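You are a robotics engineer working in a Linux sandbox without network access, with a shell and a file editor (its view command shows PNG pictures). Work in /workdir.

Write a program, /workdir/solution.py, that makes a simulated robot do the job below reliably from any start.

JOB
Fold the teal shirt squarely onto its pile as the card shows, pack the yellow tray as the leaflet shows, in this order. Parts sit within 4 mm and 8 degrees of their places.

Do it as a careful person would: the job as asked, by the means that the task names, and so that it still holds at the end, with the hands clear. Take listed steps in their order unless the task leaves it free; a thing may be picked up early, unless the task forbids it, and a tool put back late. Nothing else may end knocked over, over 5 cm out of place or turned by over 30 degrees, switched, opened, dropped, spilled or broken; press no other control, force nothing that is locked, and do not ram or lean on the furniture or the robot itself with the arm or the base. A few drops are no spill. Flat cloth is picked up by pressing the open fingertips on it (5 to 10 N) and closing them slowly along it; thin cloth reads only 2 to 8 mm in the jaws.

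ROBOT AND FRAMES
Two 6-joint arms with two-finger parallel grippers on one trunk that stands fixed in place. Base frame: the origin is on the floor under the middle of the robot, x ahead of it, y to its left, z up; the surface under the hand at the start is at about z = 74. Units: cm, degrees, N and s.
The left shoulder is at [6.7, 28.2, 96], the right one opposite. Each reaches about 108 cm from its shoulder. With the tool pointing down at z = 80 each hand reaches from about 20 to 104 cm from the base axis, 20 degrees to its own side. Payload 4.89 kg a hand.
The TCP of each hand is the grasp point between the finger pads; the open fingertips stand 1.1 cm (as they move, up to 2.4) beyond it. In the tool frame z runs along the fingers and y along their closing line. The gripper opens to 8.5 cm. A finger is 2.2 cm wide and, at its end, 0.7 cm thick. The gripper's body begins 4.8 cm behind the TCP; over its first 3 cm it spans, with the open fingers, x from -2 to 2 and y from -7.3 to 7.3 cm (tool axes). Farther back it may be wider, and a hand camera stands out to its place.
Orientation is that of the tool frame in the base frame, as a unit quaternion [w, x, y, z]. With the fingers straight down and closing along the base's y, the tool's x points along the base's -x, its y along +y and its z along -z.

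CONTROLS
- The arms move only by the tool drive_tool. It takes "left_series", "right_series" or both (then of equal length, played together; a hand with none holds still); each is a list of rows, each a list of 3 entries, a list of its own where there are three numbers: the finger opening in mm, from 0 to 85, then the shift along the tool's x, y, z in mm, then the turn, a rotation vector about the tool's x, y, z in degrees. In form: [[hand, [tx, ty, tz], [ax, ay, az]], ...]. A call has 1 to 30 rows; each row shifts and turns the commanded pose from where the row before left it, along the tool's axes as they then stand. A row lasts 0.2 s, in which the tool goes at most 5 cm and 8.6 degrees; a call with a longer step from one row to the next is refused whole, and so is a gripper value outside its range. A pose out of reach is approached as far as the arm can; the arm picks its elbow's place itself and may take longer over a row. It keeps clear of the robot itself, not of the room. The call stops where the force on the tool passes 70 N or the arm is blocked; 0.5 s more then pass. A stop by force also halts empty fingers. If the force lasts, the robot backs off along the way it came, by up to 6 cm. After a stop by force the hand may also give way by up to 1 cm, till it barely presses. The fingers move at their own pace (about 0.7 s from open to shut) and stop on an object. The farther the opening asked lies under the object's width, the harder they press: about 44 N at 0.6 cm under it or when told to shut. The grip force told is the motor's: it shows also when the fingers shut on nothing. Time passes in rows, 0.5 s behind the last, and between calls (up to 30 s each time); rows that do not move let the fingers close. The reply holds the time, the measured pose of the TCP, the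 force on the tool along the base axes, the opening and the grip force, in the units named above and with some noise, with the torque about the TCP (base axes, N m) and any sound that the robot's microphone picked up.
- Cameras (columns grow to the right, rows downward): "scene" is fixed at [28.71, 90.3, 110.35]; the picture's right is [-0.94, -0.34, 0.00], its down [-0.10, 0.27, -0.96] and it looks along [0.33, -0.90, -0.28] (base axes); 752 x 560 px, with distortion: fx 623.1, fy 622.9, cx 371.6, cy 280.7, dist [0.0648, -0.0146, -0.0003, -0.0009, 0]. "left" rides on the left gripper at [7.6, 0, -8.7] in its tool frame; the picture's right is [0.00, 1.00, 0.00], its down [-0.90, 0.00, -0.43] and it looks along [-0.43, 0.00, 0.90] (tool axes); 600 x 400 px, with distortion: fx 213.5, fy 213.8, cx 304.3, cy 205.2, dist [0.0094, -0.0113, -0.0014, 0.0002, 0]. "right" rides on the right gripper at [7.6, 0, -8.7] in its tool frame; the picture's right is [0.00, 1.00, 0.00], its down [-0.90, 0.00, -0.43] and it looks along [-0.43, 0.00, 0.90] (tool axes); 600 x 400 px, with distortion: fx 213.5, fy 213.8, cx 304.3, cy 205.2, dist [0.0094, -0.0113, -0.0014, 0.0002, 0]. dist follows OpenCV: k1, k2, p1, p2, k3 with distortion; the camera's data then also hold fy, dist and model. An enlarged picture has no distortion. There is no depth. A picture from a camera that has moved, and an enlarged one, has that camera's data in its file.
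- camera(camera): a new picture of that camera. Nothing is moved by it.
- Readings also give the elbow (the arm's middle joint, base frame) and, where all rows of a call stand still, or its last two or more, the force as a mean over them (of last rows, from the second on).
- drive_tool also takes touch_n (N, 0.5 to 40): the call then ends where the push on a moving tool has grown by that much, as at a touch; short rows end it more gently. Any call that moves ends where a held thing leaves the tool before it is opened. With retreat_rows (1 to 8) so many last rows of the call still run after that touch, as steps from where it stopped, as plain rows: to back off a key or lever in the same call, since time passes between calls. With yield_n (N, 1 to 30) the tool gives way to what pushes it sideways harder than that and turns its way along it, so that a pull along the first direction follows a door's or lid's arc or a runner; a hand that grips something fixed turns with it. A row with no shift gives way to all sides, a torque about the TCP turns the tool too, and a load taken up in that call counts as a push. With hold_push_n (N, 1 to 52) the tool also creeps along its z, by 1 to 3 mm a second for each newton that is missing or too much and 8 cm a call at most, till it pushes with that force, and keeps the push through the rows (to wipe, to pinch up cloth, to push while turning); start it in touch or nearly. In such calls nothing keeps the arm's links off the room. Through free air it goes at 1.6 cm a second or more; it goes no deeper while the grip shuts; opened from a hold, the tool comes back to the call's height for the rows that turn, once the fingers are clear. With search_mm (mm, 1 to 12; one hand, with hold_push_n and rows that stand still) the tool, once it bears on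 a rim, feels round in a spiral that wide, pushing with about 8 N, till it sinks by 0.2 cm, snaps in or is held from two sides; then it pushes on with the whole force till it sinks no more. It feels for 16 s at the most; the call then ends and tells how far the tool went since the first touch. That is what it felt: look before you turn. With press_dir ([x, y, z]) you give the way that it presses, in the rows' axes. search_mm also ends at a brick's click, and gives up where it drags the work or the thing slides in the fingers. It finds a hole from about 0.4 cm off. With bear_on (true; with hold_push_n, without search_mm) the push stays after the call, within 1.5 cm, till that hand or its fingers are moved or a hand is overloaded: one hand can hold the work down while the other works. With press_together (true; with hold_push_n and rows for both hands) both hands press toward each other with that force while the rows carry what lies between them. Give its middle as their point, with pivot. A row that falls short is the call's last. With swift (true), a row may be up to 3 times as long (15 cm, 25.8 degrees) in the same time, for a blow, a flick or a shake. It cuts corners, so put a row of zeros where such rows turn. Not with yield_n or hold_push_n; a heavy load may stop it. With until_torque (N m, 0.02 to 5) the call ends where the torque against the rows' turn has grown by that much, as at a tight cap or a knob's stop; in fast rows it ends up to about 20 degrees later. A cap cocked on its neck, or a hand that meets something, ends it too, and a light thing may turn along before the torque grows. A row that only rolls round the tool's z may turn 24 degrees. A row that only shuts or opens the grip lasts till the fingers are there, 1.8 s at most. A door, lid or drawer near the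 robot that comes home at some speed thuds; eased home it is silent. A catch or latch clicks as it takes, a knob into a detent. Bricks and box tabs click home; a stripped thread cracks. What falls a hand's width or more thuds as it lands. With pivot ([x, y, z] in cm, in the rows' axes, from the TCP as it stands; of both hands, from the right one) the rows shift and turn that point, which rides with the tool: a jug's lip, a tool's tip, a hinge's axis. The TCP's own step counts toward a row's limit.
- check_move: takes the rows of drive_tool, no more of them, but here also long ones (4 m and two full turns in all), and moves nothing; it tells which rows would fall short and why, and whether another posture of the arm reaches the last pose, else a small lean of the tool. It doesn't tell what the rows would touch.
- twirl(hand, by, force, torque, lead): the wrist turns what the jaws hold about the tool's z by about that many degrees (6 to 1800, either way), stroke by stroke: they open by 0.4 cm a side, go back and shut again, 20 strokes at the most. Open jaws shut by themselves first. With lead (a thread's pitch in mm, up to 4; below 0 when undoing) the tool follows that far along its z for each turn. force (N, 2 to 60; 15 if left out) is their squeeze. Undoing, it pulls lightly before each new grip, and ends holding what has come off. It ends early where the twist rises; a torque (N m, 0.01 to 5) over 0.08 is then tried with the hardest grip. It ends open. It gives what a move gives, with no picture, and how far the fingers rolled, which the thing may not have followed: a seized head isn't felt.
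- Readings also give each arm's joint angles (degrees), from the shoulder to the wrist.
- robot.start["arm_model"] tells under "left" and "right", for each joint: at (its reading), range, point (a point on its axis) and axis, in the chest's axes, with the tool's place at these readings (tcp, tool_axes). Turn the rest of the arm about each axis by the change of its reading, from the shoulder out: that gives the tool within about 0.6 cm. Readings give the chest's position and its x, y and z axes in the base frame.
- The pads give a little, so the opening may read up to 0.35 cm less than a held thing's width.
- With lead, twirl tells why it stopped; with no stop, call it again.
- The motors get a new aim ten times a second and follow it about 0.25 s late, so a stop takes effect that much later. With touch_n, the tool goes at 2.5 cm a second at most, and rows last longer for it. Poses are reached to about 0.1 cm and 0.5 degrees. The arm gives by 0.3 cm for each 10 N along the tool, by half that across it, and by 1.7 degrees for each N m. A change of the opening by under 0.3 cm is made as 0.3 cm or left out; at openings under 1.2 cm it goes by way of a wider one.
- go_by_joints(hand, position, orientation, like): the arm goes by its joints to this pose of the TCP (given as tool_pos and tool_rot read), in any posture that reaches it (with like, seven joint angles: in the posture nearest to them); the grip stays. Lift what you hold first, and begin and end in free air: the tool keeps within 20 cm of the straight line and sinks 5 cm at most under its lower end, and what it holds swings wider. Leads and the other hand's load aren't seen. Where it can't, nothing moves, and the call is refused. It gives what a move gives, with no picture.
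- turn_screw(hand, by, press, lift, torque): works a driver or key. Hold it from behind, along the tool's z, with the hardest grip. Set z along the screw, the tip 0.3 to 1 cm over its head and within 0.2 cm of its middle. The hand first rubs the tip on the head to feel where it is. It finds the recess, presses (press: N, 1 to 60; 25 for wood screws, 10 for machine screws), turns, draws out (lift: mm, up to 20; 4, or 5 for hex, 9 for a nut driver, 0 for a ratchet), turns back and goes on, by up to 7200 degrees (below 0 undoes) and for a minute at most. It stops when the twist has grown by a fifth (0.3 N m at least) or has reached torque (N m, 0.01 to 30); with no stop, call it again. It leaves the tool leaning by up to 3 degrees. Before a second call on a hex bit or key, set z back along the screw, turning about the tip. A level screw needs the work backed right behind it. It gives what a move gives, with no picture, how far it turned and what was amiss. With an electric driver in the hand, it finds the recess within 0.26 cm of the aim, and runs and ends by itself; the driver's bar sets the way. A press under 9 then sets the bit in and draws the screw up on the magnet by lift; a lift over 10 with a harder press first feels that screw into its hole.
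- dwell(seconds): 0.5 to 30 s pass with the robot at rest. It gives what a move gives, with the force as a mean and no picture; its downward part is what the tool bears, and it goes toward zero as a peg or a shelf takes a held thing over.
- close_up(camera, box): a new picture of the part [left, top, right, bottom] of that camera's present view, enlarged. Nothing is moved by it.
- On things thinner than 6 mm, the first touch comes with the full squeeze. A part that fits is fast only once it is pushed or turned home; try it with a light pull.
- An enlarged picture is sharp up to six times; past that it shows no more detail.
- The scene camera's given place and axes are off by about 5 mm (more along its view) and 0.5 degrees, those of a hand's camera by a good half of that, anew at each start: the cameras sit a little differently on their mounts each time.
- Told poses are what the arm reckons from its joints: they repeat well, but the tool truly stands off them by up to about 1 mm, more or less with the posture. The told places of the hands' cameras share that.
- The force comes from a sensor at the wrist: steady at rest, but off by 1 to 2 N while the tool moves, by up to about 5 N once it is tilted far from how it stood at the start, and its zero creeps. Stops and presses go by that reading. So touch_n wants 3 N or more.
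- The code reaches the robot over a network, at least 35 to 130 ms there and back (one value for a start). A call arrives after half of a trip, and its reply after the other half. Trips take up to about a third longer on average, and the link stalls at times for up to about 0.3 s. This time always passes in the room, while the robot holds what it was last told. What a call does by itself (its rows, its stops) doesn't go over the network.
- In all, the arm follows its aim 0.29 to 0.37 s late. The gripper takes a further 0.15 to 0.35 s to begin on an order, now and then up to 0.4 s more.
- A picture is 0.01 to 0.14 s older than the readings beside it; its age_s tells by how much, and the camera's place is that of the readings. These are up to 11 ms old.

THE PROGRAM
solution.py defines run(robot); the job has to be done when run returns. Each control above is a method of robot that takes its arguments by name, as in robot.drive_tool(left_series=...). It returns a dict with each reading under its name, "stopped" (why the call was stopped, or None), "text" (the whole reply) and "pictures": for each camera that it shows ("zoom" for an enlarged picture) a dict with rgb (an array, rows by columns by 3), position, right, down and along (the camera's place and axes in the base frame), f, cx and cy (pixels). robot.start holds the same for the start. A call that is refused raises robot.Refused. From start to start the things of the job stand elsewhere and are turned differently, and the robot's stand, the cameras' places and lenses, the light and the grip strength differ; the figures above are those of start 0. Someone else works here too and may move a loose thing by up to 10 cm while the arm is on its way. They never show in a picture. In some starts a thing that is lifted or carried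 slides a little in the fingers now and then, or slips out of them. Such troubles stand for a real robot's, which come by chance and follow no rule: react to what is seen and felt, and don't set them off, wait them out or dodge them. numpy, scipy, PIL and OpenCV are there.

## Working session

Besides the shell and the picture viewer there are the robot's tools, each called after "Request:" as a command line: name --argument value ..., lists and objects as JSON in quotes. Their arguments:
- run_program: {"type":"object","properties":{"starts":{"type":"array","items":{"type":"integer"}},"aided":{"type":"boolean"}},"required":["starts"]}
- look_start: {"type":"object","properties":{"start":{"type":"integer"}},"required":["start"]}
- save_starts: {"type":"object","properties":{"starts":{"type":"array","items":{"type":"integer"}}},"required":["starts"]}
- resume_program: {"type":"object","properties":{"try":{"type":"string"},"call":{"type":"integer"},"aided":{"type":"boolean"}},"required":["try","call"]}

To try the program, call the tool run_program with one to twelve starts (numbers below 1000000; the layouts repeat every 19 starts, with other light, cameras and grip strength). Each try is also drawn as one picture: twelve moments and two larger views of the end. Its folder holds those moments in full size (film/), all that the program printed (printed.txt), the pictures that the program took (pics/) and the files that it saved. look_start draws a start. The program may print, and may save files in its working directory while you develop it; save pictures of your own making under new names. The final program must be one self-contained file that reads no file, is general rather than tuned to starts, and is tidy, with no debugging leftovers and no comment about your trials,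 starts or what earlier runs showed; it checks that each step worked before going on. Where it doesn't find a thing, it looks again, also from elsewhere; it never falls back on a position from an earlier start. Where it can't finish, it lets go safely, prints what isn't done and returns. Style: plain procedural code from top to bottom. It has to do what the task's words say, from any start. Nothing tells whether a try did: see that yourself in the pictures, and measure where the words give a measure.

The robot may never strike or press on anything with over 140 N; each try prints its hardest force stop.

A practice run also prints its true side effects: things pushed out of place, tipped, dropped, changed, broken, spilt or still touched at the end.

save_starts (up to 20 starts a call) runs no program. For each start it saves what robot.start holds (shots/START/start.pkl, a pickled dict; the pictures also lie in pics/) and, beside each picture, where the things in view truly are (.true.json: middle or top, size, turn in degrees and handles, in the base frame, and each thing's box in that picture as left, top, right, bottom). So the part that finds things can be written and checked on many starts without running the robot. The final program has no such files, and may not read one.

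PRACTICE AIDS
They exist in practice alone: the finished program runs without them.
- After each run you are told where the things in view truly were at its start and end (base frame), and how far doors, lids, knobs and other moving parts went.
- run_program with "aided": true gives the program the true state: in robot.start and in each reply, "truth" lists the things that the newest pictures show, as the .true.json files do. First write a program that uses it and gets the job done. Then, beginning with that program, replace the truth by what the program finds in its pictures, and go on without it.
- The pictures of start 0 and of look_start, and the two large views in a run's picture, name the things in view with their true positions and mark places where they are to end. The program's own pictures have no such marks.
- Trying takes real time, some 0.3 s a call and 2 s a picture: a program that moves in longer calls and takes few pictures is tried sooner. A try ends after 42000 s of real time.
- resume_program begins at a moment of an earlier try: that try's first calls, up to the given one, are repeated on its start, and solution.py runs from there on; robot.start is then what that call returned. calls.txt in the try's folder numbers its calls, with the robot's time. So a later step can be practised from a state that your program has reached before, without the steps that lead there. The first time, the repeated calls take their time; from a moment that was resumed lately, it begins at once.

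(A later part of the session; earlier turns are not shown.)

```bash
cd /workdir/dev; ls -la; cat mk.sh; cat dbg.py; cat t_run3.py; wc -l s*.py
```

```text
total 176
drwxr-xr-x 2 agent agent  4096 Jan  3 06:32 .
drwxr-xr-x 8 agent agent  4096 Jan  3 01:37 ..
-rw-r--r-- 1 agent agent  5277 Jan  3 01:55 base.py
-rw-r--r-- 1 agent agent  1174 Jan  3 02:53 cloth0.py
-rw-r--r-- 1 agent agent  1942 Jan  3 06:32 dbg.py
-rw-r--r-- 1 agent agent  1127 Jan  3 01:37 e1.py
-rw-r--r-- 1 agent agent  1571 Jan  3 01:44 e2.py
-rw-r--r-- 1 agent agent  2329 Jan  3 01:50 e3.py
-rw-r--r-- 1 agent agent  5084 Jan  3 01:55 e4.py
-rw-r--r-- 1 agent agent  6347 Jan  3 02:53 e5.py
-rw-r--r-- 1 agent agent  3505 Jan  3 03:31 e6.py
-rw-r--r-- 1 agent agent  5527 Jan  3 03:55 e7.py
-rw-r--r-- 1 agent agent  1532 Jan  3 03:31 fold.py
-rw-r--r-- 1 agent agent  3949 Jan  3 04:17 kin.py
-rwxr-xr-x 1 agent agent   493 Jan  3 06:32 mk.sh
-rw-r--r-- 1 agent agent  2793 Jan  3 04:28 mock.py
-rw-r--r-- 1 agent agent   634 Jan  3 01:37 mont.py
-rw-r--r-- 1 agent agent   878 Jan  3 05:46 off.py
-rw-r--r-- 1 agent agent  1572 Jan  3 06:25 rect.py
-rw-r--r-- 1 agent agent  1266 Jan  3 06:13 rect2.py
-rw-r--r-- 1 agent agent 16307 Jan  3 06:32 s1_core.py
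-rw-r--r-- 1 agent agent 17304 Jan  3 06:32 s2_shirt.py
-rw-r--r-- 1 agent agent 17548 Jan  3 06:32 s3_tray.py
-rw-r--r-- 1 agent agent  1584 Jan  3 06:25 s3a.py
-rw-r--r-- 1 agent agent   206 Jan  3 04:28 s4_run.py
-rw-r--r-- 1 agent agent   322 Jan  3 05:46 t_run1.py
-rw-r--r-- 1 agent agent   964 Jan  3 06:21 t_run2.py
-rw-r--r-- 1 agent agent   600 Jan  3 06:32 t_run3.py
-rw-r--r-- 1 agent agent   224 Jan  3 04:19 view.py
#!/bin/bash
# mk.sh files... : build a debugging solution.py
cd /workdir/dev
cat "$@" > ../solution.py
cat >> ../solution.py <<'EOT'

WRAP_RESULT = ['find_shirt','find_pile','pinch','check_sides','side_edge','measure_packet','check_stack','locate','choose_grasp','pick','insert']
WRAP_ARGS = ['fold_side','fold_hem','slide_pile','take_packet','turn_over','set_aside','survey','find_tray']
EOT
cat dbg.py >> ../solution.py
python3 -c "import ast;ast.parse(open('/workdir/solution.py').read())"


# ---- debug tail
import traceback, functools, time as _time
np.set_printoptions(precision=2, suppress=True, linewidth=200)
_LOG = []
def log(*a):
    with open('log.txt', 'a') as f:
        f.write('[%6.1f #%d] ' % (state['now'].get('time_s', 0), state.get('n', 0)) + ' '.join(str(x) for x in a) + '\n')
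def _short(x):
    if isinstance(x, dict):
        return '{pic}' if 'rgb' in x else '{' + ', '.join(f'{k}: {_short(v)}' for k, v in x.items() if k != 'axes') + '}'
    if isinstance(x, (list, tuple)):
        return '(' + ', '.join(_short(v) for v in x[:8]) + ')'
    if isinstance(x, np.ndarray):
        return str(x) if x.size < 9 else '[..]'
    if isinstance(x, float):
        return '%.2f' % x
    return str(x)[:30]
def note(*a): log(*[_short(x) if not isinstance(x, str) else x for x in a])
def _wrap(name, args=False):
    f = globals()[name]
    @functools.wraps(f)
    def g(*a, **k):
        if args: log('>', name, _short(a))
        t = _time.process_time()
        r = f(*a, **k)
        log('<', name, _short(r), 'open %.1f %.1f' % (opening_of('left'), opening_of('right')), 'cpu %.1f' % (_time.process_time() - t))
        return r
    globals()[name] = g
_call = call
def call(control, **arguments):
    reply = _call(control, **arguments)
    state['n'] = state.get('n', 0) + 1
    extra = [l for l in reply['text'].split('\n') if l and not l.startswith(('time_s', 'left_', 'right_', 'chest', 'left joints allow', 'right joints allow'))]
    if control != 'camera' and (extra or reply['stopped']): log('NOTE', control, reply['stopped'], extra)
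    if control == 'camera': log('picture', arguments)
    return reply
for _n in WRAP_RESULT:
    if _n in globals(): _wrap(_n)
for _n in WRAP_ARGS:
    if _n in globals(): _wrap(_n, True)
_run = run
def run(robot):
    try:
        _run(robot)
    except Exception as e:
        log(traceback.format_exc()); print('EXC', repr(e)[:200])
    log('mount', state['mount'])


def run(robot):
    state.update(robot=robot, now=dict(robot.start), grip={hand: OPEN for hand in HANDS},
                 mount={hand: np.zeros(6) for hand in HANDS}, things={}, packed=[])
    withdraw(*HANDS)
    shirt = state['things']['shirt'] = find_shirt()
    state['table'] = np.r_[shirt[:2], 0.0]
    find_pile(point(shirt, -10.0, -39.0))
    find_tray()
    survey()
    note('things', state['things'])
    for name in ITEMS:
        retrying(make_room_step, name)
    if FOLD:
        fold_shirt(shirt)
    else:
        del state['things']['shirt']
    pack_tray()
    withdraw(*HANDS)
  359 s1_core.py
  336 s2_shirt.py
  364 s3_tray.py
   25 s3a.py
    7 s4_run.py
 1091 total
```

```bash
cd /workdir/dev; cat s1_core.py
```

```text
"""Fold the teal shirt onto its pile, then pack the yellow tray.

Lengths are in cm, angles in degrees and grip openings in mm. A place on the
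table is (x, y, heading); a waypoint of a hand is (position, axes, opening).
"""
import cv2
import numpy as np
from scipy.optimize import least_squares
from scipy.spatial.transform import Rotation

TABLE = 74.0
TABLE_COLOUR = (150, 140, 115)
HANDS = ('left', 'right')
SIDE = {'left': 1, 'right': -1}
UP = np.array([0.0, 0.0, 1.0])
OPEN = 85.0
ARM_SPAN = 80.6

state = {}


# ---------------------------------------------------------------- geometry

def turn(axis, degrees):
    axis = np.asarray(axis, float)
    return Rotation.from_rotvec(axis / np.linalg.norm(axis) * np.radians(degrees)).as_matrix()


def upright(yaw=0.0, lean=0.0, toward=0.0):
    """Axes of a tool that points down, rolled by yaw and leaning toward a bearing."""
    bearing = np.radians(toward)
    return turn([np.sin(bearing), -np.cos(bearing), 0], lean) @ turn(UP, yaw) @ np.diag([-1.0, 1.0, -1.0])


def point(place, u, v, z=TABLE):
    """The point u ahead of a place and v to its left, at height z."""
    return np.array([place[0], place[1], z]) + turn(UP, place[2]) @ [u, v, 0.0]


def wrap(angle, period=360.0):
    return (angle + period / 2) % period - period / 2


def finger_length(opening):
    """How far the fingertips stand beyond the TCP."""
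    return 5.715 * np.sqrt(1 - (opening / 114.3 - 0.093) ** 2) - 3.24


def tip_at(position, axes, opening=0.0):
    return np.asarray(position, float) - axes[:, 2] * finger_length(opening), axes, opening


def reaches(hand, position, axes, opening=None):
    """Whether upper arm and forearm are long enough for this pose."""
    wrist = position - axes[:, 2] * 24.2 - [6.0, 42.0 * SIDE[hand], 96.0]
    bearing = np.arctan2(wrist[1], wrist[0]) + SIDE[hand] * np.arcsin(min(1.0, 13.4 / np.hypot(*wrist[:2])))
    ahead = np.array([np.cos(bearing), np.sin(bearing), 0.0])
    link = np.cross(axes[:, 2], np.cross(UP, ahead))
    forearm_end = wrist - 10.0 * link / np.linalg.norm(link)
    return np.hypot(forearm_end @ ahead, forearm_end[2]) < ARM_SPAN


# ------------------------------------------------------------------ motion

def call(control, **arguments):
    reply = getattr(state['robot'], control)(**arguments)
    state['now'].update(reply)
    return reply


def pose(hand):
    w, x, y, z = state['now'][hand + '_tool_rot']
    return np.array(state['now'][hand + '_tool_pos'], float), Rotation.from_quat([x, y, z, w]).as_matrix()


def opening_of(hand):
    return 10.0 * state['now'][hand + '_opening']


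def rows_for(paths, step):
    """Cut the hands' paths into rows that drive_tool takes, keeping them in step."""
    here = {hand: pose(hand) + (state['grip'][hand],) for hand in paths}
    rows = {hand: [] for hand in paths}
    for index in range(max(map(len, paths.values()))):
        goals = {hand: path[min(index, len(path) - 1)] for hand, path in paths.items()}
        shifts = {hand: goals[hand][0] - here[hand][0] for hand in paths}
        turns = {hand: Rotation.from_matrix(here[hand][1].T @ goals[hand][1]).as_rotvec() for hand in paths}
        count = int(np.ceil(max([1.0] + [np.linalg.norm(shift) / step for shift in shifts.values()]
                                + [np.degrees(np.linalg.norm(vector)) / 8.5 for vector in turns.values()])))
        for hand in paths:
            _, axes, opening = here[hand]
            for row in range(count):
                current = axes @ Rotation.from_rotvec(turns[hand] * row / count).as_matrix()
                rows[hand].append([float(opening + (goals[hand][2] - opening) * (row + 1) / count),
                                   (current.T @ shifts[hand] * 10 / count).tolist(),
                                   np.degrees(turns[hand] / count).tolist()])
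        here = goals
    return rows


def drive(paths, step=4.8, **options):
    """Play the paths; returns the last reply, however it ended."""
    rows = rows_for(paths, step)
    for first in range(0, max(map(len, rows.values())), 30):
        part = {hand: series[first:first + 30] for hand, series in rows.items()}
        reply = call('drive_tool', **{hand + '_series': series for hand, series in part.items()}, **options)
        for hand, series in part.items():
            state['grip'][hand] = series[-1][0]
        if reply['stopped'] or 'out of reach' in reply['text']:
            break
    return reply


def move(paths, step=4.8, **options):
    """Play the paths, which have to end where they were meant to."""
    reply = drive(paths, step, **options)
    for hand, path in paths.items():
        position, axes = pose(hand)
        off = np.linalg.norm(position - path[-1][0])
        twist = np.degrees(Rotation.from_matrix(axes.T @ path[-1][1]).magnitude())
        if off > (2.5 if options else 1.2) or twist > 6:
            raise RuntimeError(f'the {hand} hand did not arrive ({reply["stopped"] or "out of reach"})')


def rest_pose(hand):
    return np.array([48.0, 34.0 * SIDE[hand], 100.0]), upright(), OPEN


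def within_reach(hand, position, axes, opening):
    """The waypoint, drawn toward the hand's shoulder as far as the arm needs."""
    for _ in range(40):
        if reaches(hand, position, axes):
            break
        position = position + 0.01 * (np.array([6.0, 42.0 * SIDE[hand], position[2]]) - position)
    return position, axes, opening


def withdraw(*hands):
    """Raise the empty hands and take them to their own sides."""
    paths = {}
    for hand in hands:
        position, axes = pose(hand)
        raised = np.array([position[0], position[1], max(position[2], 89.0)])
        paths[hand] = [within_reach(hand, raised, axes, state['grip'][hand]), rest_pose(hand)]
    move(paths)


def make_way_for(hand):
    other = HANDS[hand == 'left']
    if np.linalg.norm(pose(other)[0] - rest_pose(other)[0]) > 2.0:
        withdraw(other)


def descend(paths, force, step=0.5):
    """Play the paths slowly till a hand touches something; returns how far the highest stayed over its goal."""
    drive(paths, step, touch_n=force)
    return max(pose(hand)[0][2] - path[-1][0][2] for hand, path in paths.items())


# ------------------------------------------------------------------ vision

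def photograph(hand):
    """A picture by a hand's camera, with the tool's pose and the opening beside it."""
    picture = call('camera', camera=hand)['pictures'][hand]
    return dict(picture, hand=hand, tool=pose(hand), opening=opening_of(hand), rgb=picture['rgb'].astype(np.float32))


def camera_of(picture, mount=None):
    """Place and axes of a picture's camera, corrected for the error of its mount."""
    if mount is None:
        mount = state['mount'][picture['hand']]
    axes = np.column_stack([picture['right'], picture['down'], picture['along']])
    return picture['position'] + axes @ mount[:3], axes @ Rotation.from_rotvec(mount[3:], degrees=True).as_matrix()


def behind_fingers(picture, points):
    position, axes = picture['tool']
    eye = (picture['position'] - position) @ axes
    rays = (points - position) @ axes - eye
    hidden = np.zeros(points.shape[:-1], bool)
    for face in (1.5, -1.5):
        share = (face - eye[0]) / np.minimum(rays[..., 0], -1e-6)
        y, z = eye[1] + share * rays[..., 1], eye[2] + share * rays[..., 2]
        finger = (np.abs(y) > picture['opening'] / 20 - 0.2) & (z < finger_length(picture['opening']) + 0.3)
        hidden |= (share < 1) & (np.abs(y) < 8.0) & (finger | (z < -3.0))
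    return hidden


def sample(picture, points):
    """The colours that a picture shows at these points (a 2-D array of them); nan where it can't see them."""
    image = picture['rgb']
    position, axes = camera_of(picture)
    local = (points - position) @ axes
    depth = np.maximum(local[..., 2], 1e-3)
    x, y = np.clip(local[..., 0] / depth, -3, 3), np.clip(local[..., 1] / depth, -3, 3)
    k1, k2, p1, p2, k3 = picture['dist']
    r2 = x * x + y * y
    gain = 1 + k1 * r2 + k2 * r2 ** 2 + k3 * r2 ** 3
    column = picture['f'] * (x * gain + 2 * p1 * x * y + p2 * (r2 + 2 * x * x)) + picture['cx']
    row = picture['fy'] * (y * gain + p1 * (r2 + 2 * y * y) + 2 * p2 * x * y) + picture['cy']
    values = cv2.remap(image, column.astype(np.float32), row.astype(np.float32), cv2.INTER_LINEAR)
    outside = (r2 > 3.2) | (column < 2) | (row < 2) | (column > image.shape[1] - 3) | (row > image.shape[0] - 3)
    values[outside | behind_fingers(picture, points)] = np.nan
    return values


def grid(place, half_u, half_v, z, pitch):
    """A level grid of points round a place: rows run along its heading."""
    u, v = np.meshgrid(np.arange(-half_u, half_u + 1e-6, pitch), np.arange(-half_v, half_v + 1e-6, pitch), indexing='ij')
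    return np.stack([u, v, np.zeros_like(u)], -1) @ turn(UP, place[2]).T + [place[0], place[1], z]


def mirrored(half):
    """A whole outline, anticlockwise, from its left half listed from the front."""
    return np.array(list(half) + [(u, -v) for u, v in half[::-1] if v], float)


def rectangle(length, width):
    return mirrored([(length / 2, width / 2), (-length / 2, width / 2)])


def circle(diameter):
    angles = np.arange(16) * np.pi / 8
    return np.column_stack([np.cos(angles), np.sin(angles)]) * diameter / 2 / np.cos(np.pi / 16)


def outline_at(corners, place):
    return corners @ turn(UP, place[2])[:2, :2].T + [place[0], place[1]]


def along_outline(corners, pitch=0.7, margin=0.6):
    """Points on an outline, away from its corners, and the outward normals there."""
    points, normals = [], []
    for start, end in zip(corners, np.roll(corners, -1, 0)):
        length = np.linalg.norm(end - start)
        way = (end - start) / length
        count = max(1, int((length - 2 * margin) / pitch))
        for index in range(count):
            points.append(start + way * (length / 2 + (index - (count - 1) / 2) * pitch))
            normals.append((way[1], -way[0]))
    return np.array(points), np.array(normals)


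def tones(rgb):
    """Brightness and two hues, on a scale on which exposure and colour cast only add a constant."""
    return np.log(np.asarray(rgb, np.float32) + 12) @ np.float32([[0.12, 1.0, 0.5], [0.12, -1.0, 0.5], [0.12, 0.0, -1.0]])


def search(picture, layers, z, centre, halves, headings, pitch, taken=()):
    """Where round a centre the picture best matches a thing painted in layers (outline, colour), and how well (up to 1)."""
    radius = int(np.linalg.norm(layers[0][0], axis=1).max() / pitch) + 5
    points = grid((centre[0], centre[1], 0.0), halves[0] + radius * pitch, halves[1] + radius * pitch, z, pitch)
    scene = tones(sample(picture, points))
    scene = np.nan_to_num(scene - np.nanmedian(scene, axis=(0, 1)))
    allowed = np.pad(np.ones(np.subtract(points.shape[:2], 2 * radius), bool), radius)
    for place in taken:
        allowed &= np.linalg.norm(points[..., :2] - place[:2], axis=-1) > 3.0
    best = (np.array([centre[0], centre[1], 0.0]), 0.0)
    for heading in headings:
        painting = np.full((6 * radius + 3, 6 * radius + 3, 3), TABLE_COLOUR, np.uint8)
        for corners, colour in layers:
            polygon = 3 * (outline_at(corners, (0.0, 0.0, heading))[:, ::-1] / pitch + radius) + 1
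            cv2.fillPoly(painting, [np.round(polygon * 16).astype(np.int32)], colour, shift=4)
        painting = cv2.resize(painting, None, fx=1 / 3, fy=1 / 3, interpolation=cv2.INTER_AREA)
        window = cv2.dilate((painting != TABLE_COLOUR).any(-1).astype(np.float32), np.ones((3, 3)), iterations=3)
        window /= window.sum()
        model = tones(cv2.GaussianBlur(painting, (0, 0), 0.7))
        model -= (model * window[..., None]).sum((0, 1))
        spread = cv2.filter2D((scene ** 2).sum(-1), -1, window) - (cv2.filter2D(scene, -1, window) ** 2).sum(-1)
        shared = sum(cv2.filter2D(scene[..., k], -1, model[..., k] * window) for k in range(3))
        match = allowed * 2 * shared / (spread + ((model ** 2).sum(-1) * window).sum())
        peak = np.unravel_index(match.argmax(), match.shape)
        if match[peak] > best[1]:
            best = (np.array([*points[peak][:2], heading]), float(match[peak]))
    return best


def edge_offsets(picture, tint, points, normals, reach):
    """How far out along each normal a tint (weights of red, green and blue) falls most steeply; nan where it doesn't."""
    steps = np.linspace(-reach, reach, 41)
    profiles = sample(picture, points[:, None] + normals[:, None] * steps[:, None]) @ tint
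    seen = np.isfinite(profiles).all(1)
    fall = np.maximum(-np.gradient(cv2.GaussianBlur(np.nan_to_num(profiles), (0, 1), 1.5), axis=1), 0)
    peak = fall.argmax(1)
    fall *= np.abs(np.arange(41) - peak[:, None]) < 10
    weights = np.maximum(fall - 0.4 * fall.max(1, keepdims=True), 0)
    offsets = weights @ steps / np.maximum(weights.sum(1), 1e-9)
    return np.where(seen & (fall.sum(1) > 15) & (peak > 2) & (peak < 38), offsets, np.nan)


def placed(outline, place):
    """An outline's points and normals in the base frame."""
    plane = turn(UP, place[2])[:, :2].T
    return outline[0] @ plane + [place[0], place[1], 0.0], outline[1] @ plane


def fit(pictures, tint, outline, heights, place, reaches_out, calibrate=False):
    """Fit an upright prism's outline to the edges of a tint; returns its place and the share of it that fits.

    With calibrate, the error of the camera's mount is fitted too, which takes views from several sides.
    """
    hand = pictures[0]['hand']
    share = 0.0
    for reach in reaches_out:
        points, normals = placed(outline, place)
        sightings = []
        for picture in pictures:
            eye, axes = camera_of(picture)
            levels = np.where(((eye - points) * normals).sum(1) > 0, heights[0], heights[1])
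            lifted = points + levels[:, None] * UP
            offsets = edge_offsets(picture, tint, lifted, normals, reach)
            found = np.flatnonzero(np.isfinite(offsets))
            sightings.append((picture, found, levels[found], (lifted + offsets[:, None] * normals - eye)[found] @ axes))
        if sum(len(found) for _, found, _, _ in sightings) < 10:
            return place, 0.0

        def misses(values):
            points, normals = placed(outline, values[:3])
            mount = values[4:] if calibrate else None
            parts = []
            for picture, found, levels, rays in sightings:
                eye, axes = camera_of(picture, mount)
                rays = rays @ axes.T
                hits = eye + rays * ((levels - eye[2]) / rays[:, 2])[:, None]
                parts.append(((hits - points[found]) * normals[found]).sum(1) - values[3])
            return np.concatenate(parts + [0.01 * (values[:3] - place), 0.4 * values[3:]])

        result = least_squares(misses, np.r_[place, 0.0, state['mount'][hand] if calibrate else []],
                               loss='cauchy', f_scale=reach / 8)
        place = result.x[:3]
        fitting = np.concatenate([found for _, found, _, _ in sightings])[np.abs(result.fun[:-len(result.x)]) < reach / 2.5]
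        share = len(set(fitting)) / len(points)
        if calibrate and share > 0.4:
            state['mount'][hand] = np.clip(result.x[4:], -1.2, 1.2)
    return place, share


def view_pose(hand, target, height, yaw=0.0, ahead=15.0):
    """A pose that shows a spot so many degrees ahead of the tool's z, leaning toward it where it lies far off."""
    bearing = np.degrees(np.arctan2(target[1] - 42.0 * SIDE[hand], target[0] - 6.0))
    for lean in range(0, 60, 3):
        axes = upright(yaw, lean, bearing)
        sight = axes @ turn([0, -1, 0], ahead)[:, 2]
        position = np.array([target[0], target[1], TABLE]) - sight * height - axes @ [7.6, 0.0, -8.7]
        if reaches(hand, position, axes):
            break
    return position, axes, OPEN


def look(hand, target, height, yaw=0.0, ahead=15.0):
    make_way_for(hand)
    move({hand: [view_pose(hand, target, height, yaw, ahead)]})
    return photograph(hand)


def look_round(hand, target, height):
    """Pictures of a spot from several sides and heights."""
    return [look(hand, point((target[0], target[1], yaw), 0.0, aside), height * factor, yaw)
            for yaw, aside, factor in ((80, 4.0, 0.8), (0, 9.0, 1.2), (0, -9.0, 1.2), (-80, -4.0, 0.8))]
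```

```bash
cd /workdir/dev; cat s2_shirt.py
```

```text
# --------------------------------------------------------------- the shirt

SHIRT_HALF = [(19.9, 0.0), (20.0, 2.2), (21.3, 5.4), (15.8, 17.4), (10.7, 25.9), (1.6, 20.5), (3.0, 16.6), (-23.2, 16.6)]
SHIRT = mirrored(SHIRT_HALF)
PILE = mirrored([(9.7, 0.0), (9.9, 2.2), (10.9, 5.2), (9.0, 8.9), (-8.5, 8.9), (-10.5, 8.2), (-11.1, 3.0)])
PILE_TOP = TABLE + 4.2
TEAL = (-1.0, 0.5, 0.5)
TEAL_COLOUR = (42, 112, 108)
SIDE_GRABS = ((10.2, 25.6), (-20.8, 16.6))
HOLD_V = 6.7


def find_shirt():
    """The spread shirt's place. Its outline, seen from several sides, also calibrates the right camera."""
    for target in ((68.0, -8.0), (78.0, 6.0), (60.0, -24.0), (80.0, -20.0)):
        picture = look('right', target, 56.0)
        place, match = search(picture, [(SHIRT, TEAL_COLOUR)], TABLE, target, (26.0, 30.0), range(-21, 22, 3), 0.6)
        if match < 0.6:
            continue
        pictures = [picture] + look_round('right', point(place, -6.0, -8.0), 36.0)
        place, share = fit(pictures, TEAL, along_outline(SHIRT), (TABLE + 0.2, TABLE + 0.3), place, (2.0, 1.2, 1.0), True)
        if share > 0.6:
            return place
    raise RuntimeError('the spread shirt was not found')


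def find_pile(near):
    """The place of the pile's top shirt, headed toward its collar."""
    for shift, height in ((0.0, 42.0), (-10.0, 52.0), (8.0, 52.0)):
        picture = look('right', (near[0], near[1] + shift), height)
        place, match = search(picture, [(PILE, TEAL_COLOUR)], PILE_TOP - 0.7, near, (15.0, 15.0), range(-45, 46, 3), 0.5)
        if match < 0.6:
            continue
        if np.hypot(place[0] - near[0], place[1] - near[1] - shift) > 4:
            picture = look('right', place, 42.0)
        place, share = fit([picture], TEAL, along_outline(PILE), (TABLE + 1.0, PILE_TOP - 0.7), place, (2.0, 1.0))
        if share > 0.6:
            state['things']['pile'] = place
            return place
    raise RuntimeError('the pile was not found')


def outer_finger_at(position, axes, opening, inward):
    """The waypoint that puts the lowest corner of the outer finger at a position."""
    across = axes[:, 1] * np.sign(axes[:, 1] @ inward)
    return tip_at(position + across * (opening / 20 + 0.7) + UP * 0.75 * abs(axes[2, 0]), axes, opening)


def pinch(grabs):
    """Pinch edges of cloth; grabs holds for each hand: point on the edge, axes, way inward, depth.

    The inner finger rests on the cloth while the outer one sweeps the edge toward it.
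    """
    approach, sweep = {}, {}
    for hand, (edge, axes, inward, depth) in grabs.items():
        width = 10 * (depth + 0.5) / np.sqrt(1 - axes[2, 1] ** 2)
        start = edge - inward * 1.2 + UP * (0.1 if abs(axes[2, 1]) > 0.15 else 0.4)
        end = start + inward * (depth - 0.4)
        approach[hand] = [outer_finger_at(start + UP * height, axes, width, inward) for height in (4.0, 0.8)]
        sweep[hand] = [outer_finger_at(start, axes, width, inward)] * 4
        sweep[hand] += [outer_finger_at(start + (end - start) * share, axes, width + (9 - width) * share, inward)
                        for share in np.linspace(0, 1, 8)[1:]]
        sweep[hand] += [sweep[hand][-1][:2] + (0.0,)] * 4
    move({hand: path[:1] for hand, path in approach.items()})
    if descend({hand: path[1:] for hand, path in approach.items()}, 12) > 1.0:
        raise RuntimeError('something lies in the way of the fingers')
    move({hand: path[:1] for hand, path in sweep.items()})
    move({hand: path[1:] for hand, path in sweep.items()}, hold_push_n=7)
    return all(opening_of(hand) > 1.1 for hand in grabs)


def release(ways, slide=2.4):
    """Open the fingers while they slide out of the cloth, each hand along its way, and rise."""
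    paths = {}
    for hand, way in ways.items():
        position, axes = pose(hand)
        paths[hand] = [within_reach(hand, position + way * out + UP * up, axes, opening) for out, up, opening in (
            (0.0, 0.0, 10.0), (0.6, 0.1, 24.0), (1.2, 0.2, 24.0), (slide, 0.5, 24.0), (slide + 0.3, 2.5, 24.0), (slide, 6.5, 24.0))]
    move(paths)


def take_edges(grabs):
    """Pinch the edges, deeper if the fingers come up empty."""
    for extra in (0.0, 0.6, 1.2):
        if pinch({hand: grab[:3] + (grab[3] + extra,) for hand, grab in grabs.items()}):
            return
        release({hand: -grab[2] for hand, grab in grabs.items()})
    raise RuntimeError('the cloth could not be pinched')


def side_fold_plan(shirt, side, sleeve_hand, lean):
    """Grabs and arcs that lay one side of the shirt over its back."""
    axes = turn(UP, shirt[2]) @ upright(0.0, lean)
    inward = turn(UP, shirt[2]) @ [0.0, -side, 0.0]
    hem_hand = HANDS[sleeve_hand == 'left']
    slant = abs(axes[2, 0])
    grabs, arcs = {}, {}
    for hand, (u, edge), depth, line in zip((sleeve_hand, hem_hand), SIDE_GRABS, (2.8, 2.7), (9.7, 9.4)):
        u += (1.6 * slant - 0.4) * (hand == sleeve_hand)
        grabs[hand] = (point(shirt, u, side * edge), axes, inward, depth)
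        radius = edge - depth - line
        arcs[hand] = [tip_at(point(shirt, u, side * (line + (radius + 0.3) * np.cos(np.pi * share)),
                                   TABLE + 0.3 + 1.1 * share + 0.75 * slant + 0.55 * radius * np.sin(np.pi * share)), axes)
                      for share in np.linspace(0, 1, 17)[1:]]
    return grabs, arcs


def fold_side(shirt, side):
    """Fold one side in, the hands leaning forward no more than their reach needs."""
    near_hand, far_hand = HANDS[::side]
    for lean, sleeve_hand in sorted([(lean, hand) for lean in range(0, 45, 2) for hand in HANDS],
                                    key=lambda option: option[0] + 7 * (option[1] == far_hand)):
        grabs, arcs = side_fold_plan(shirt, side, sleeve_hand, lean)
        if all(reaches(hand, *waypoint) for hand, arc in arcs.items() for waypoint in arc + [
                tip_at(grabs[hand][0] + UP * 7, grabs[hand][1]), tip_at(arc[-1][0] + grabs[hand][2] * 2.7 + UP * 2, arc[-1][1])]):
            break
    else:
        raise RuntimeError('the sleeve is out of reach')
    hem_hand = HANDS[sleeve_hand == 'left']
    over = {hand: [tip_at(grab[0] + grab[2] + UP * 9, grab[1], 42.0)] for hand, grab in grabs.items()}
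    if sleeve_hand == near_hand:
        move(over)
    else:
        move({sleeve_hand: over[sleeve_hand]})
        move({hem_hand: over[hem_hand]})
    take_edges(grabs)
    move(arcs)
    release({hand: grab[2] for hand, grab in grabs.items()})
    if sleeve_hand == far_hand:
        withdraw(hem_hand)
        withdraw(sleeve_hand)
    else:
        withdraw(*HANDS)


def cloth_edge(picture, place, start, end, z, reach=3.5):
    """How far the cloth's edge lies beyond a line in a place's frame, the cloth being on the line's left; nan if unseen."""
    points, normals = along_outline(np.array([start, end], float))
    points, normals = placed((points[:len(points) // 2], normals[:len(points) // 2]), place)
    offsets = edge_offsets(picture, TEAL, points + UP * z, normals, reach)
    return float(np.nanmedian(offsets)) if np.isfinite(offsets).mean() > 0.4 else np.nan


def side_edge(picture, shirt, side, u):
    """How far from the shirt's middle line the edge of a folded side runs, round u."""
    return 9.1 + cloth_edge(picture, shirt, (u + 5 * side, 9.1 * side), (u - 5 * side, 9.1 * side), TABLE + 0.6)


def check_sides(shirt, folded):
    """See that the folded sides lie along their lines; returns the shirt's place and their edges near hem and collar."""
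    picture = look('right', point(shirt, -2.0, 0.0), 52.0)
    points, normals = along_outline(SHIRT)
    unmoved = np.all([points[:, 1] * side < 7.5 for side in folded], 0)
    shirt, share = fit([picture], TEAL, (points[unmoved], normals[unmoved]), (TABLE + 0.2, TABLE + 0.3), shirt, (2.0, 1.0))
    edges = np.array([[side_edge(picture, shirt, side, u) for u in (-17.0, 12.5)] for side in folded])
    if share < 0.4 or not np.all(np.abs(edges - 9.1) < 2.5):
        raise RuntimeError('a side of the shirt did not stay folded')
    return shirt, edges


def hem_arc(hand, strip, middles, shares, tilt):
    """Waypoints on the arc that takes a corner of the hem over to the collar."""
    axes = turn(UP, strip[2]) @ upright(-90 * SIDE[hand], 12, -90 * SIDE[hand])
    return [tip_at(point(strip, -2.3 - 18.2 * np.cos(np.pi * share), np.interp(share, (0.5, 0.9), middles) + 6.2 * SIDE[hand],
                         TABLE + 1.9 + 0.5 * share + 11 * np.sin(np.pi * share)),
                   turn(turn(UP, strip[2])[:, 1], tilt * max(0, 2 * share - 1)) @ axes) for share in shares]


def fold_hem(shirt, edges):
    """Draw the strip within easy reach and lay its hem just below the collar; returns the fold's place."""
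    drag = float(np.clip(shirt[0] - 55.0, 8.0, 21.0))
    strip = np.r_[point(shirt, -drag, 0.0)[:2], shirt[2]]
    inward = turn(UP, shirt[2])[:, 0]
    hem, collar = (edges[0] - edges[1]) / 2
    grabs, paths = {}, {}
    for hand in HANDS:
        rising = hem_arc(hand, strip, (hem, hem), np.linspace(0.1, 0.5, 9), 0)
        grabs[hand] = (point(shirt, -23.2, hem + 6.2 * SIDE[hand]), rising[0][1], inward, 2.9)
        paths[hand] = [tip_at(grabs[hand][0] + inward * (2.6 - drag * share) + UP * min(3.0, 0.5 + 7.5 * share), rising[0][1])
                       for share in np.linspace(0, 1, 9)[1:]] + rising
    move({hand: [tip_at(grab[0] + [2.0, 5.0 * SIDE[hand], 12.0], grab[1], 42.0)] for hand, grab in grabs.items()})
    take_edges(grabs)
    move(paths)
    collar -= np.nan_to_num(side_edge(photograph('right'), strip, -1, 12.5) - edges[1, 1])
    for hand in HANDS:
        for tilt in range(20, -30, -5):
            paths[hand] = hem_arc(hand, strip, (hem, collar), np.linspace(0.55, 1.0, 10), tilt)
            if all(reaches(hand, position + inward * 3.5, axes) for position, axes, _ in paths[hand]):
                break
    move(paths)
    release({hand: inward for hand in HANDS}, 3.2)
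    withdraw(*HANDS)
    return np.r_[point(strip, -1.6, (hem + collar) / 2)[:2], shirt[2]]


def measure_packet(fold):
    """The middle of the folded packet's fold, headed toward its collar."""
    picture = look('right', point(fold, 9.0, 0.0), 38.0)
    z = TABLE + 1.3
    for reach in (5.0, 2.0):
        left = [cloth_edge(picture, fold, (u + 3.5, 9.1), (u - 3.5, 9.1), z, reach) for u in (5.0, 14.0)]
        right = [cloth_edge(picture, fold, (u - 3.5, -9.1), (u + 3.5, -9.1), z, reach) for u in (5.0, 14.0)]
        near = cloth_edge(picture, fold, (0.0, 8.0), (0.0, -8.0), z, reach)
        middles = np.subtract(left, right) / 2
        slope = np.nan_to_num((middles[1] - middles[0]) / 9.0)
        fold = np.r_[point(fold, -np.nan_to_num(near), np.nan_to_num(middles[0] - 5.0 * slope))[:2], fold[2] + np.degrees(slope)]
    length = 22.8 + cloth_edge(picture, fold, (21.4, -3.0), (21.4, 3.0), TABLE + 0.5)
    if not (abs(18.2 + left[0] + right[0] - 18.0) < 2.5 and abs(length + near - 22.0) < 3.0):
        raise RuntimeError('the folded shirt has not the size of those on its pile')
    return fold


def holding(middle, heading, tilts, leans):
    """Waypoints of both hands on the corners of the fold. The left hand has the packet's right corner."""
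    waypoints = {}
    for hand, tilt, lean in zip(HANDS, tilts, leans):
        axes = turn(UP, heading) @ turn([0, -1, 0], tilt) @ turn([SIDE[hand], 0, 0], lean) @ upright(90.0)
        waypoints[hand] = tip_at(middle - turn(UP, heading)[:, 1] * HOLD_V * SIDE[hand], axes)
    return waypoints


def through(stations, pitch=3.6):
    """Paths of both hands through stations (x, y, z, heading, two tilts, two leans)."""
    paths = {hand: [] for hand in HANDS}
    for start, end in zip(stations, stations[1:]):
        start, end = np.array(start, float), np.array(end, float)
        swing = np.hypot(end[3] - start[3], np.abs(end[4:6] - start[4:6]).max())
        count = int(np.ceil(max(np.linalg.norm(end[:3] - start[:3]) / pitch, swing / 8.0)))
        for share in np.linspace(0, 1, count + 1)[1:]:
            station = start + (end - start) * share
            for hand, waypoint in holding(station[:3], station[3], station[4:6], station[6:]).items():
                paths[hand].append(waypoint)
    return paths


def laying_stations(pile, lean):
    """Stations that touch the hanging packet's collar down on the pile's and lay it toward the robot."""
    stations = []
    last_tilt = np.clip(4.0 * (55.0 - pile[0]), -15.0, 10.0)
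    for share in np.linspace(0, 1, 12):
        position = point(pile, 11.3 - 20.3 * share, 0.0, PILE_TOP + 1.8 + 20.0 * (1 - share) ** 0.85 * (1 + 0.25 * share))
        stations.append([*position, pile[2] - 180, -58 + (58 + last_tilt) * share, -40 + 25 * share, lean, 12])
    return [stations[0][:2] + [PILE_TOP + 23.5] + stations[0][3:]] + stations


def laying_lean(pile):
    """The least lean with which the left hand reaches over the whole pile, or None."""
    for lean in range(20, 37, 4):
        if all(reaches('left', position + UP, axes) for position, axes, _ in through(laying_stations(pile, lean))['left']):
            return lean
    return None


def slide_pile(pile, shift):
    """Push the pile sideways by its lowest shirt, with the tips of the open right hand."""
    side = np.sign(shift)
    axes = turn(UP, pile[2]) @ upright(-90 * side, 28, 90 * side)
    way = np.array([0.0, side, 0.0])
    contact = np.array([pile[0], pile[1], TABLE + 1.0]) - way * (8.9 + 1.0) / np.cos(np.radians(pile[2]))
    move({'right': [tip_at(contact - way * 3.5 + UP * 14, axes, OPEN), tip_at(contact - way * 3.0, axes, OPEN)]})
    move({'right': [tip_at(contact + way * abs(shift), axes, OPEN)]}, step=1.0)
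    move({'right': [tip_at(contact + way * (abs(shift) - 3.0), axes, OPEN), tip_at(contact + way * (abs(shift) - 4.0) + UP * 14, axes, OPEN)]})


def take_packet(fold):
    """Pinch the corners of the fold with crossed hands, so that a half turn uncrosses them."""
    inward = turn(UP, fold[2])[:, 0]
    corners = holding(point(fold, 0.0, 0.0), fold[2], (30, 24), (14, 6))
    grabs = {hand: (point(fold, 0.0, -HOLD_V * SIDE[hand]), corners[hand][1], inward, 2.8) for hand in HANDS}
    move({'right': [tip_at(grabs['right'][0] + UP * 10, grabs['right'][1], 45.0)]})
    take_edges({'right': grabs['right']})
    move({'right': through([[*point(fold, 2.4, 0.0, TABLE + 1.2), fold[2], 0, 24, 0, 6],
                            [*point(fold, 2.8, 0.0, TABLE + 3.0), fold[2], 0, -28, 0, 0]])['right']})
    move({'left': [tip_at(point(fold, -9.0, 16.0, TABLE + 8), grabs['left'][1], 45.0),
                   tip_at(point(fold, -6.0, -HOLD_V, TABLE + 5), grabs['left'][1], 45.0)]})
    take_edges({'left': grabs['left']})


def turn_over(fold, pile):
    """Lift the packet by its fold, give it a half turn and lay it front up on the pile."""
    lean = laying_lean(pile)
    laying = laying_stations(pile, lean)
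    end, hanging = np.array(laying[0][:2]), laying[0][2]
    start = point(fold, 2.5, 0.0)
    clear = np.array([min(start[0], 56.0), min(start[1], -2.0)])
    headings = np.interp([0.25, 0.5, 0.75], [0, 1], [fold[2], laying[0][3]])
    move(through([[*start[:2], TABLE + 2.0, fold[2], 30, -28, 14, 0],
                  [*start[:2], TABLE + 12, fold[2], 45, -25, 14, 4],
                  [*clear, TABLE + 23, fold[2] - 6, 56, -20, 14, 10],
                  [*clear, hanging - 2, headings[0], 35, -15, 16, 12],
                  [*(clear + 0.2 * (end - clear)), hanging, headings[1], 8, -15, 18, 12],
                  [*(clear + 0.6 * (end - clear)), hanging, headings[2], -25, -25, (18 + lean) / 2, 12]] + laying))
    release({hand: -turn(UP, pile[2])[:, 0] for hand in HANDS}, 3.6)
    withdraw('left')


def check_stack(pile):
    """See that the shirt lies front up on the pile, with its edges on the pile's."""
    picture = look('right', pile, 40.0)
    z = PILE_TOP + 1.2
    edges = [cloth_edge(picture, pile, start, end, z) for start, end in (
        ((9.9, -3.0), (9.9, 3.0)), ((7.0, 9.1), (0.0, 9.1)), ((-2.0, 9.1), (-9.0, 9.1)),
        ((-11.1, 7.0), (-11.1, -7.0)), ((-9.0, -9.1), (-2.0, -9.1)), ((0.0, -9.1), (7.0, -9.1)))]
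    badge = sample(picture, grid(np.r_[point(pile, 1.0, -4.5)[:2], pile[2]], 5.0, 4.5, z, 0.25)) @ YELLOW
    if not np.all(np.abs(edges) < 2.5) or np.mean(badge > 20) < 0.03:
        raise RuntimeError('the shirt does not lie squarely on its pile')
    return edges


def fold_shirt(shirt):
    withdraw(*HANDS)
    fold_side(shirt, 1)
    shirt, _ = check_sides(shirt, [1])
    withdraw('right')
    fold_side(shirt, -1)
    shirt, edges = check_sides(shirt, [1, -1])
    withdraw('right')
    fold = fold_hem(shirt, edges)
    home = pile = find_pile(state['things']['pile'])
    for _ in range(3):
        if laying_lean(pile) is None:
            shift = next((shift for shift in range(2, 25) if laying_lean(pile + [0, shift - 1, 0]) is not None), 25)
            slide_pile(pile, shift)
            pile = find_pile(pile + [0, shift, 0])
    if laying_lean(pile) is None:
        raise RuntimeError('the pile is out of the left hand\'s reach')
    fold = measure_packet(fold)
    take_packet(fold)
    turn_over(fold, pile)
    check_stack(pile)
    if pile[1] - home[1] > 1.0:
        slide_pile(pile, home[1] - pile[1])
    state['things']['pile'] = home
    del state['things']['shirt']
```

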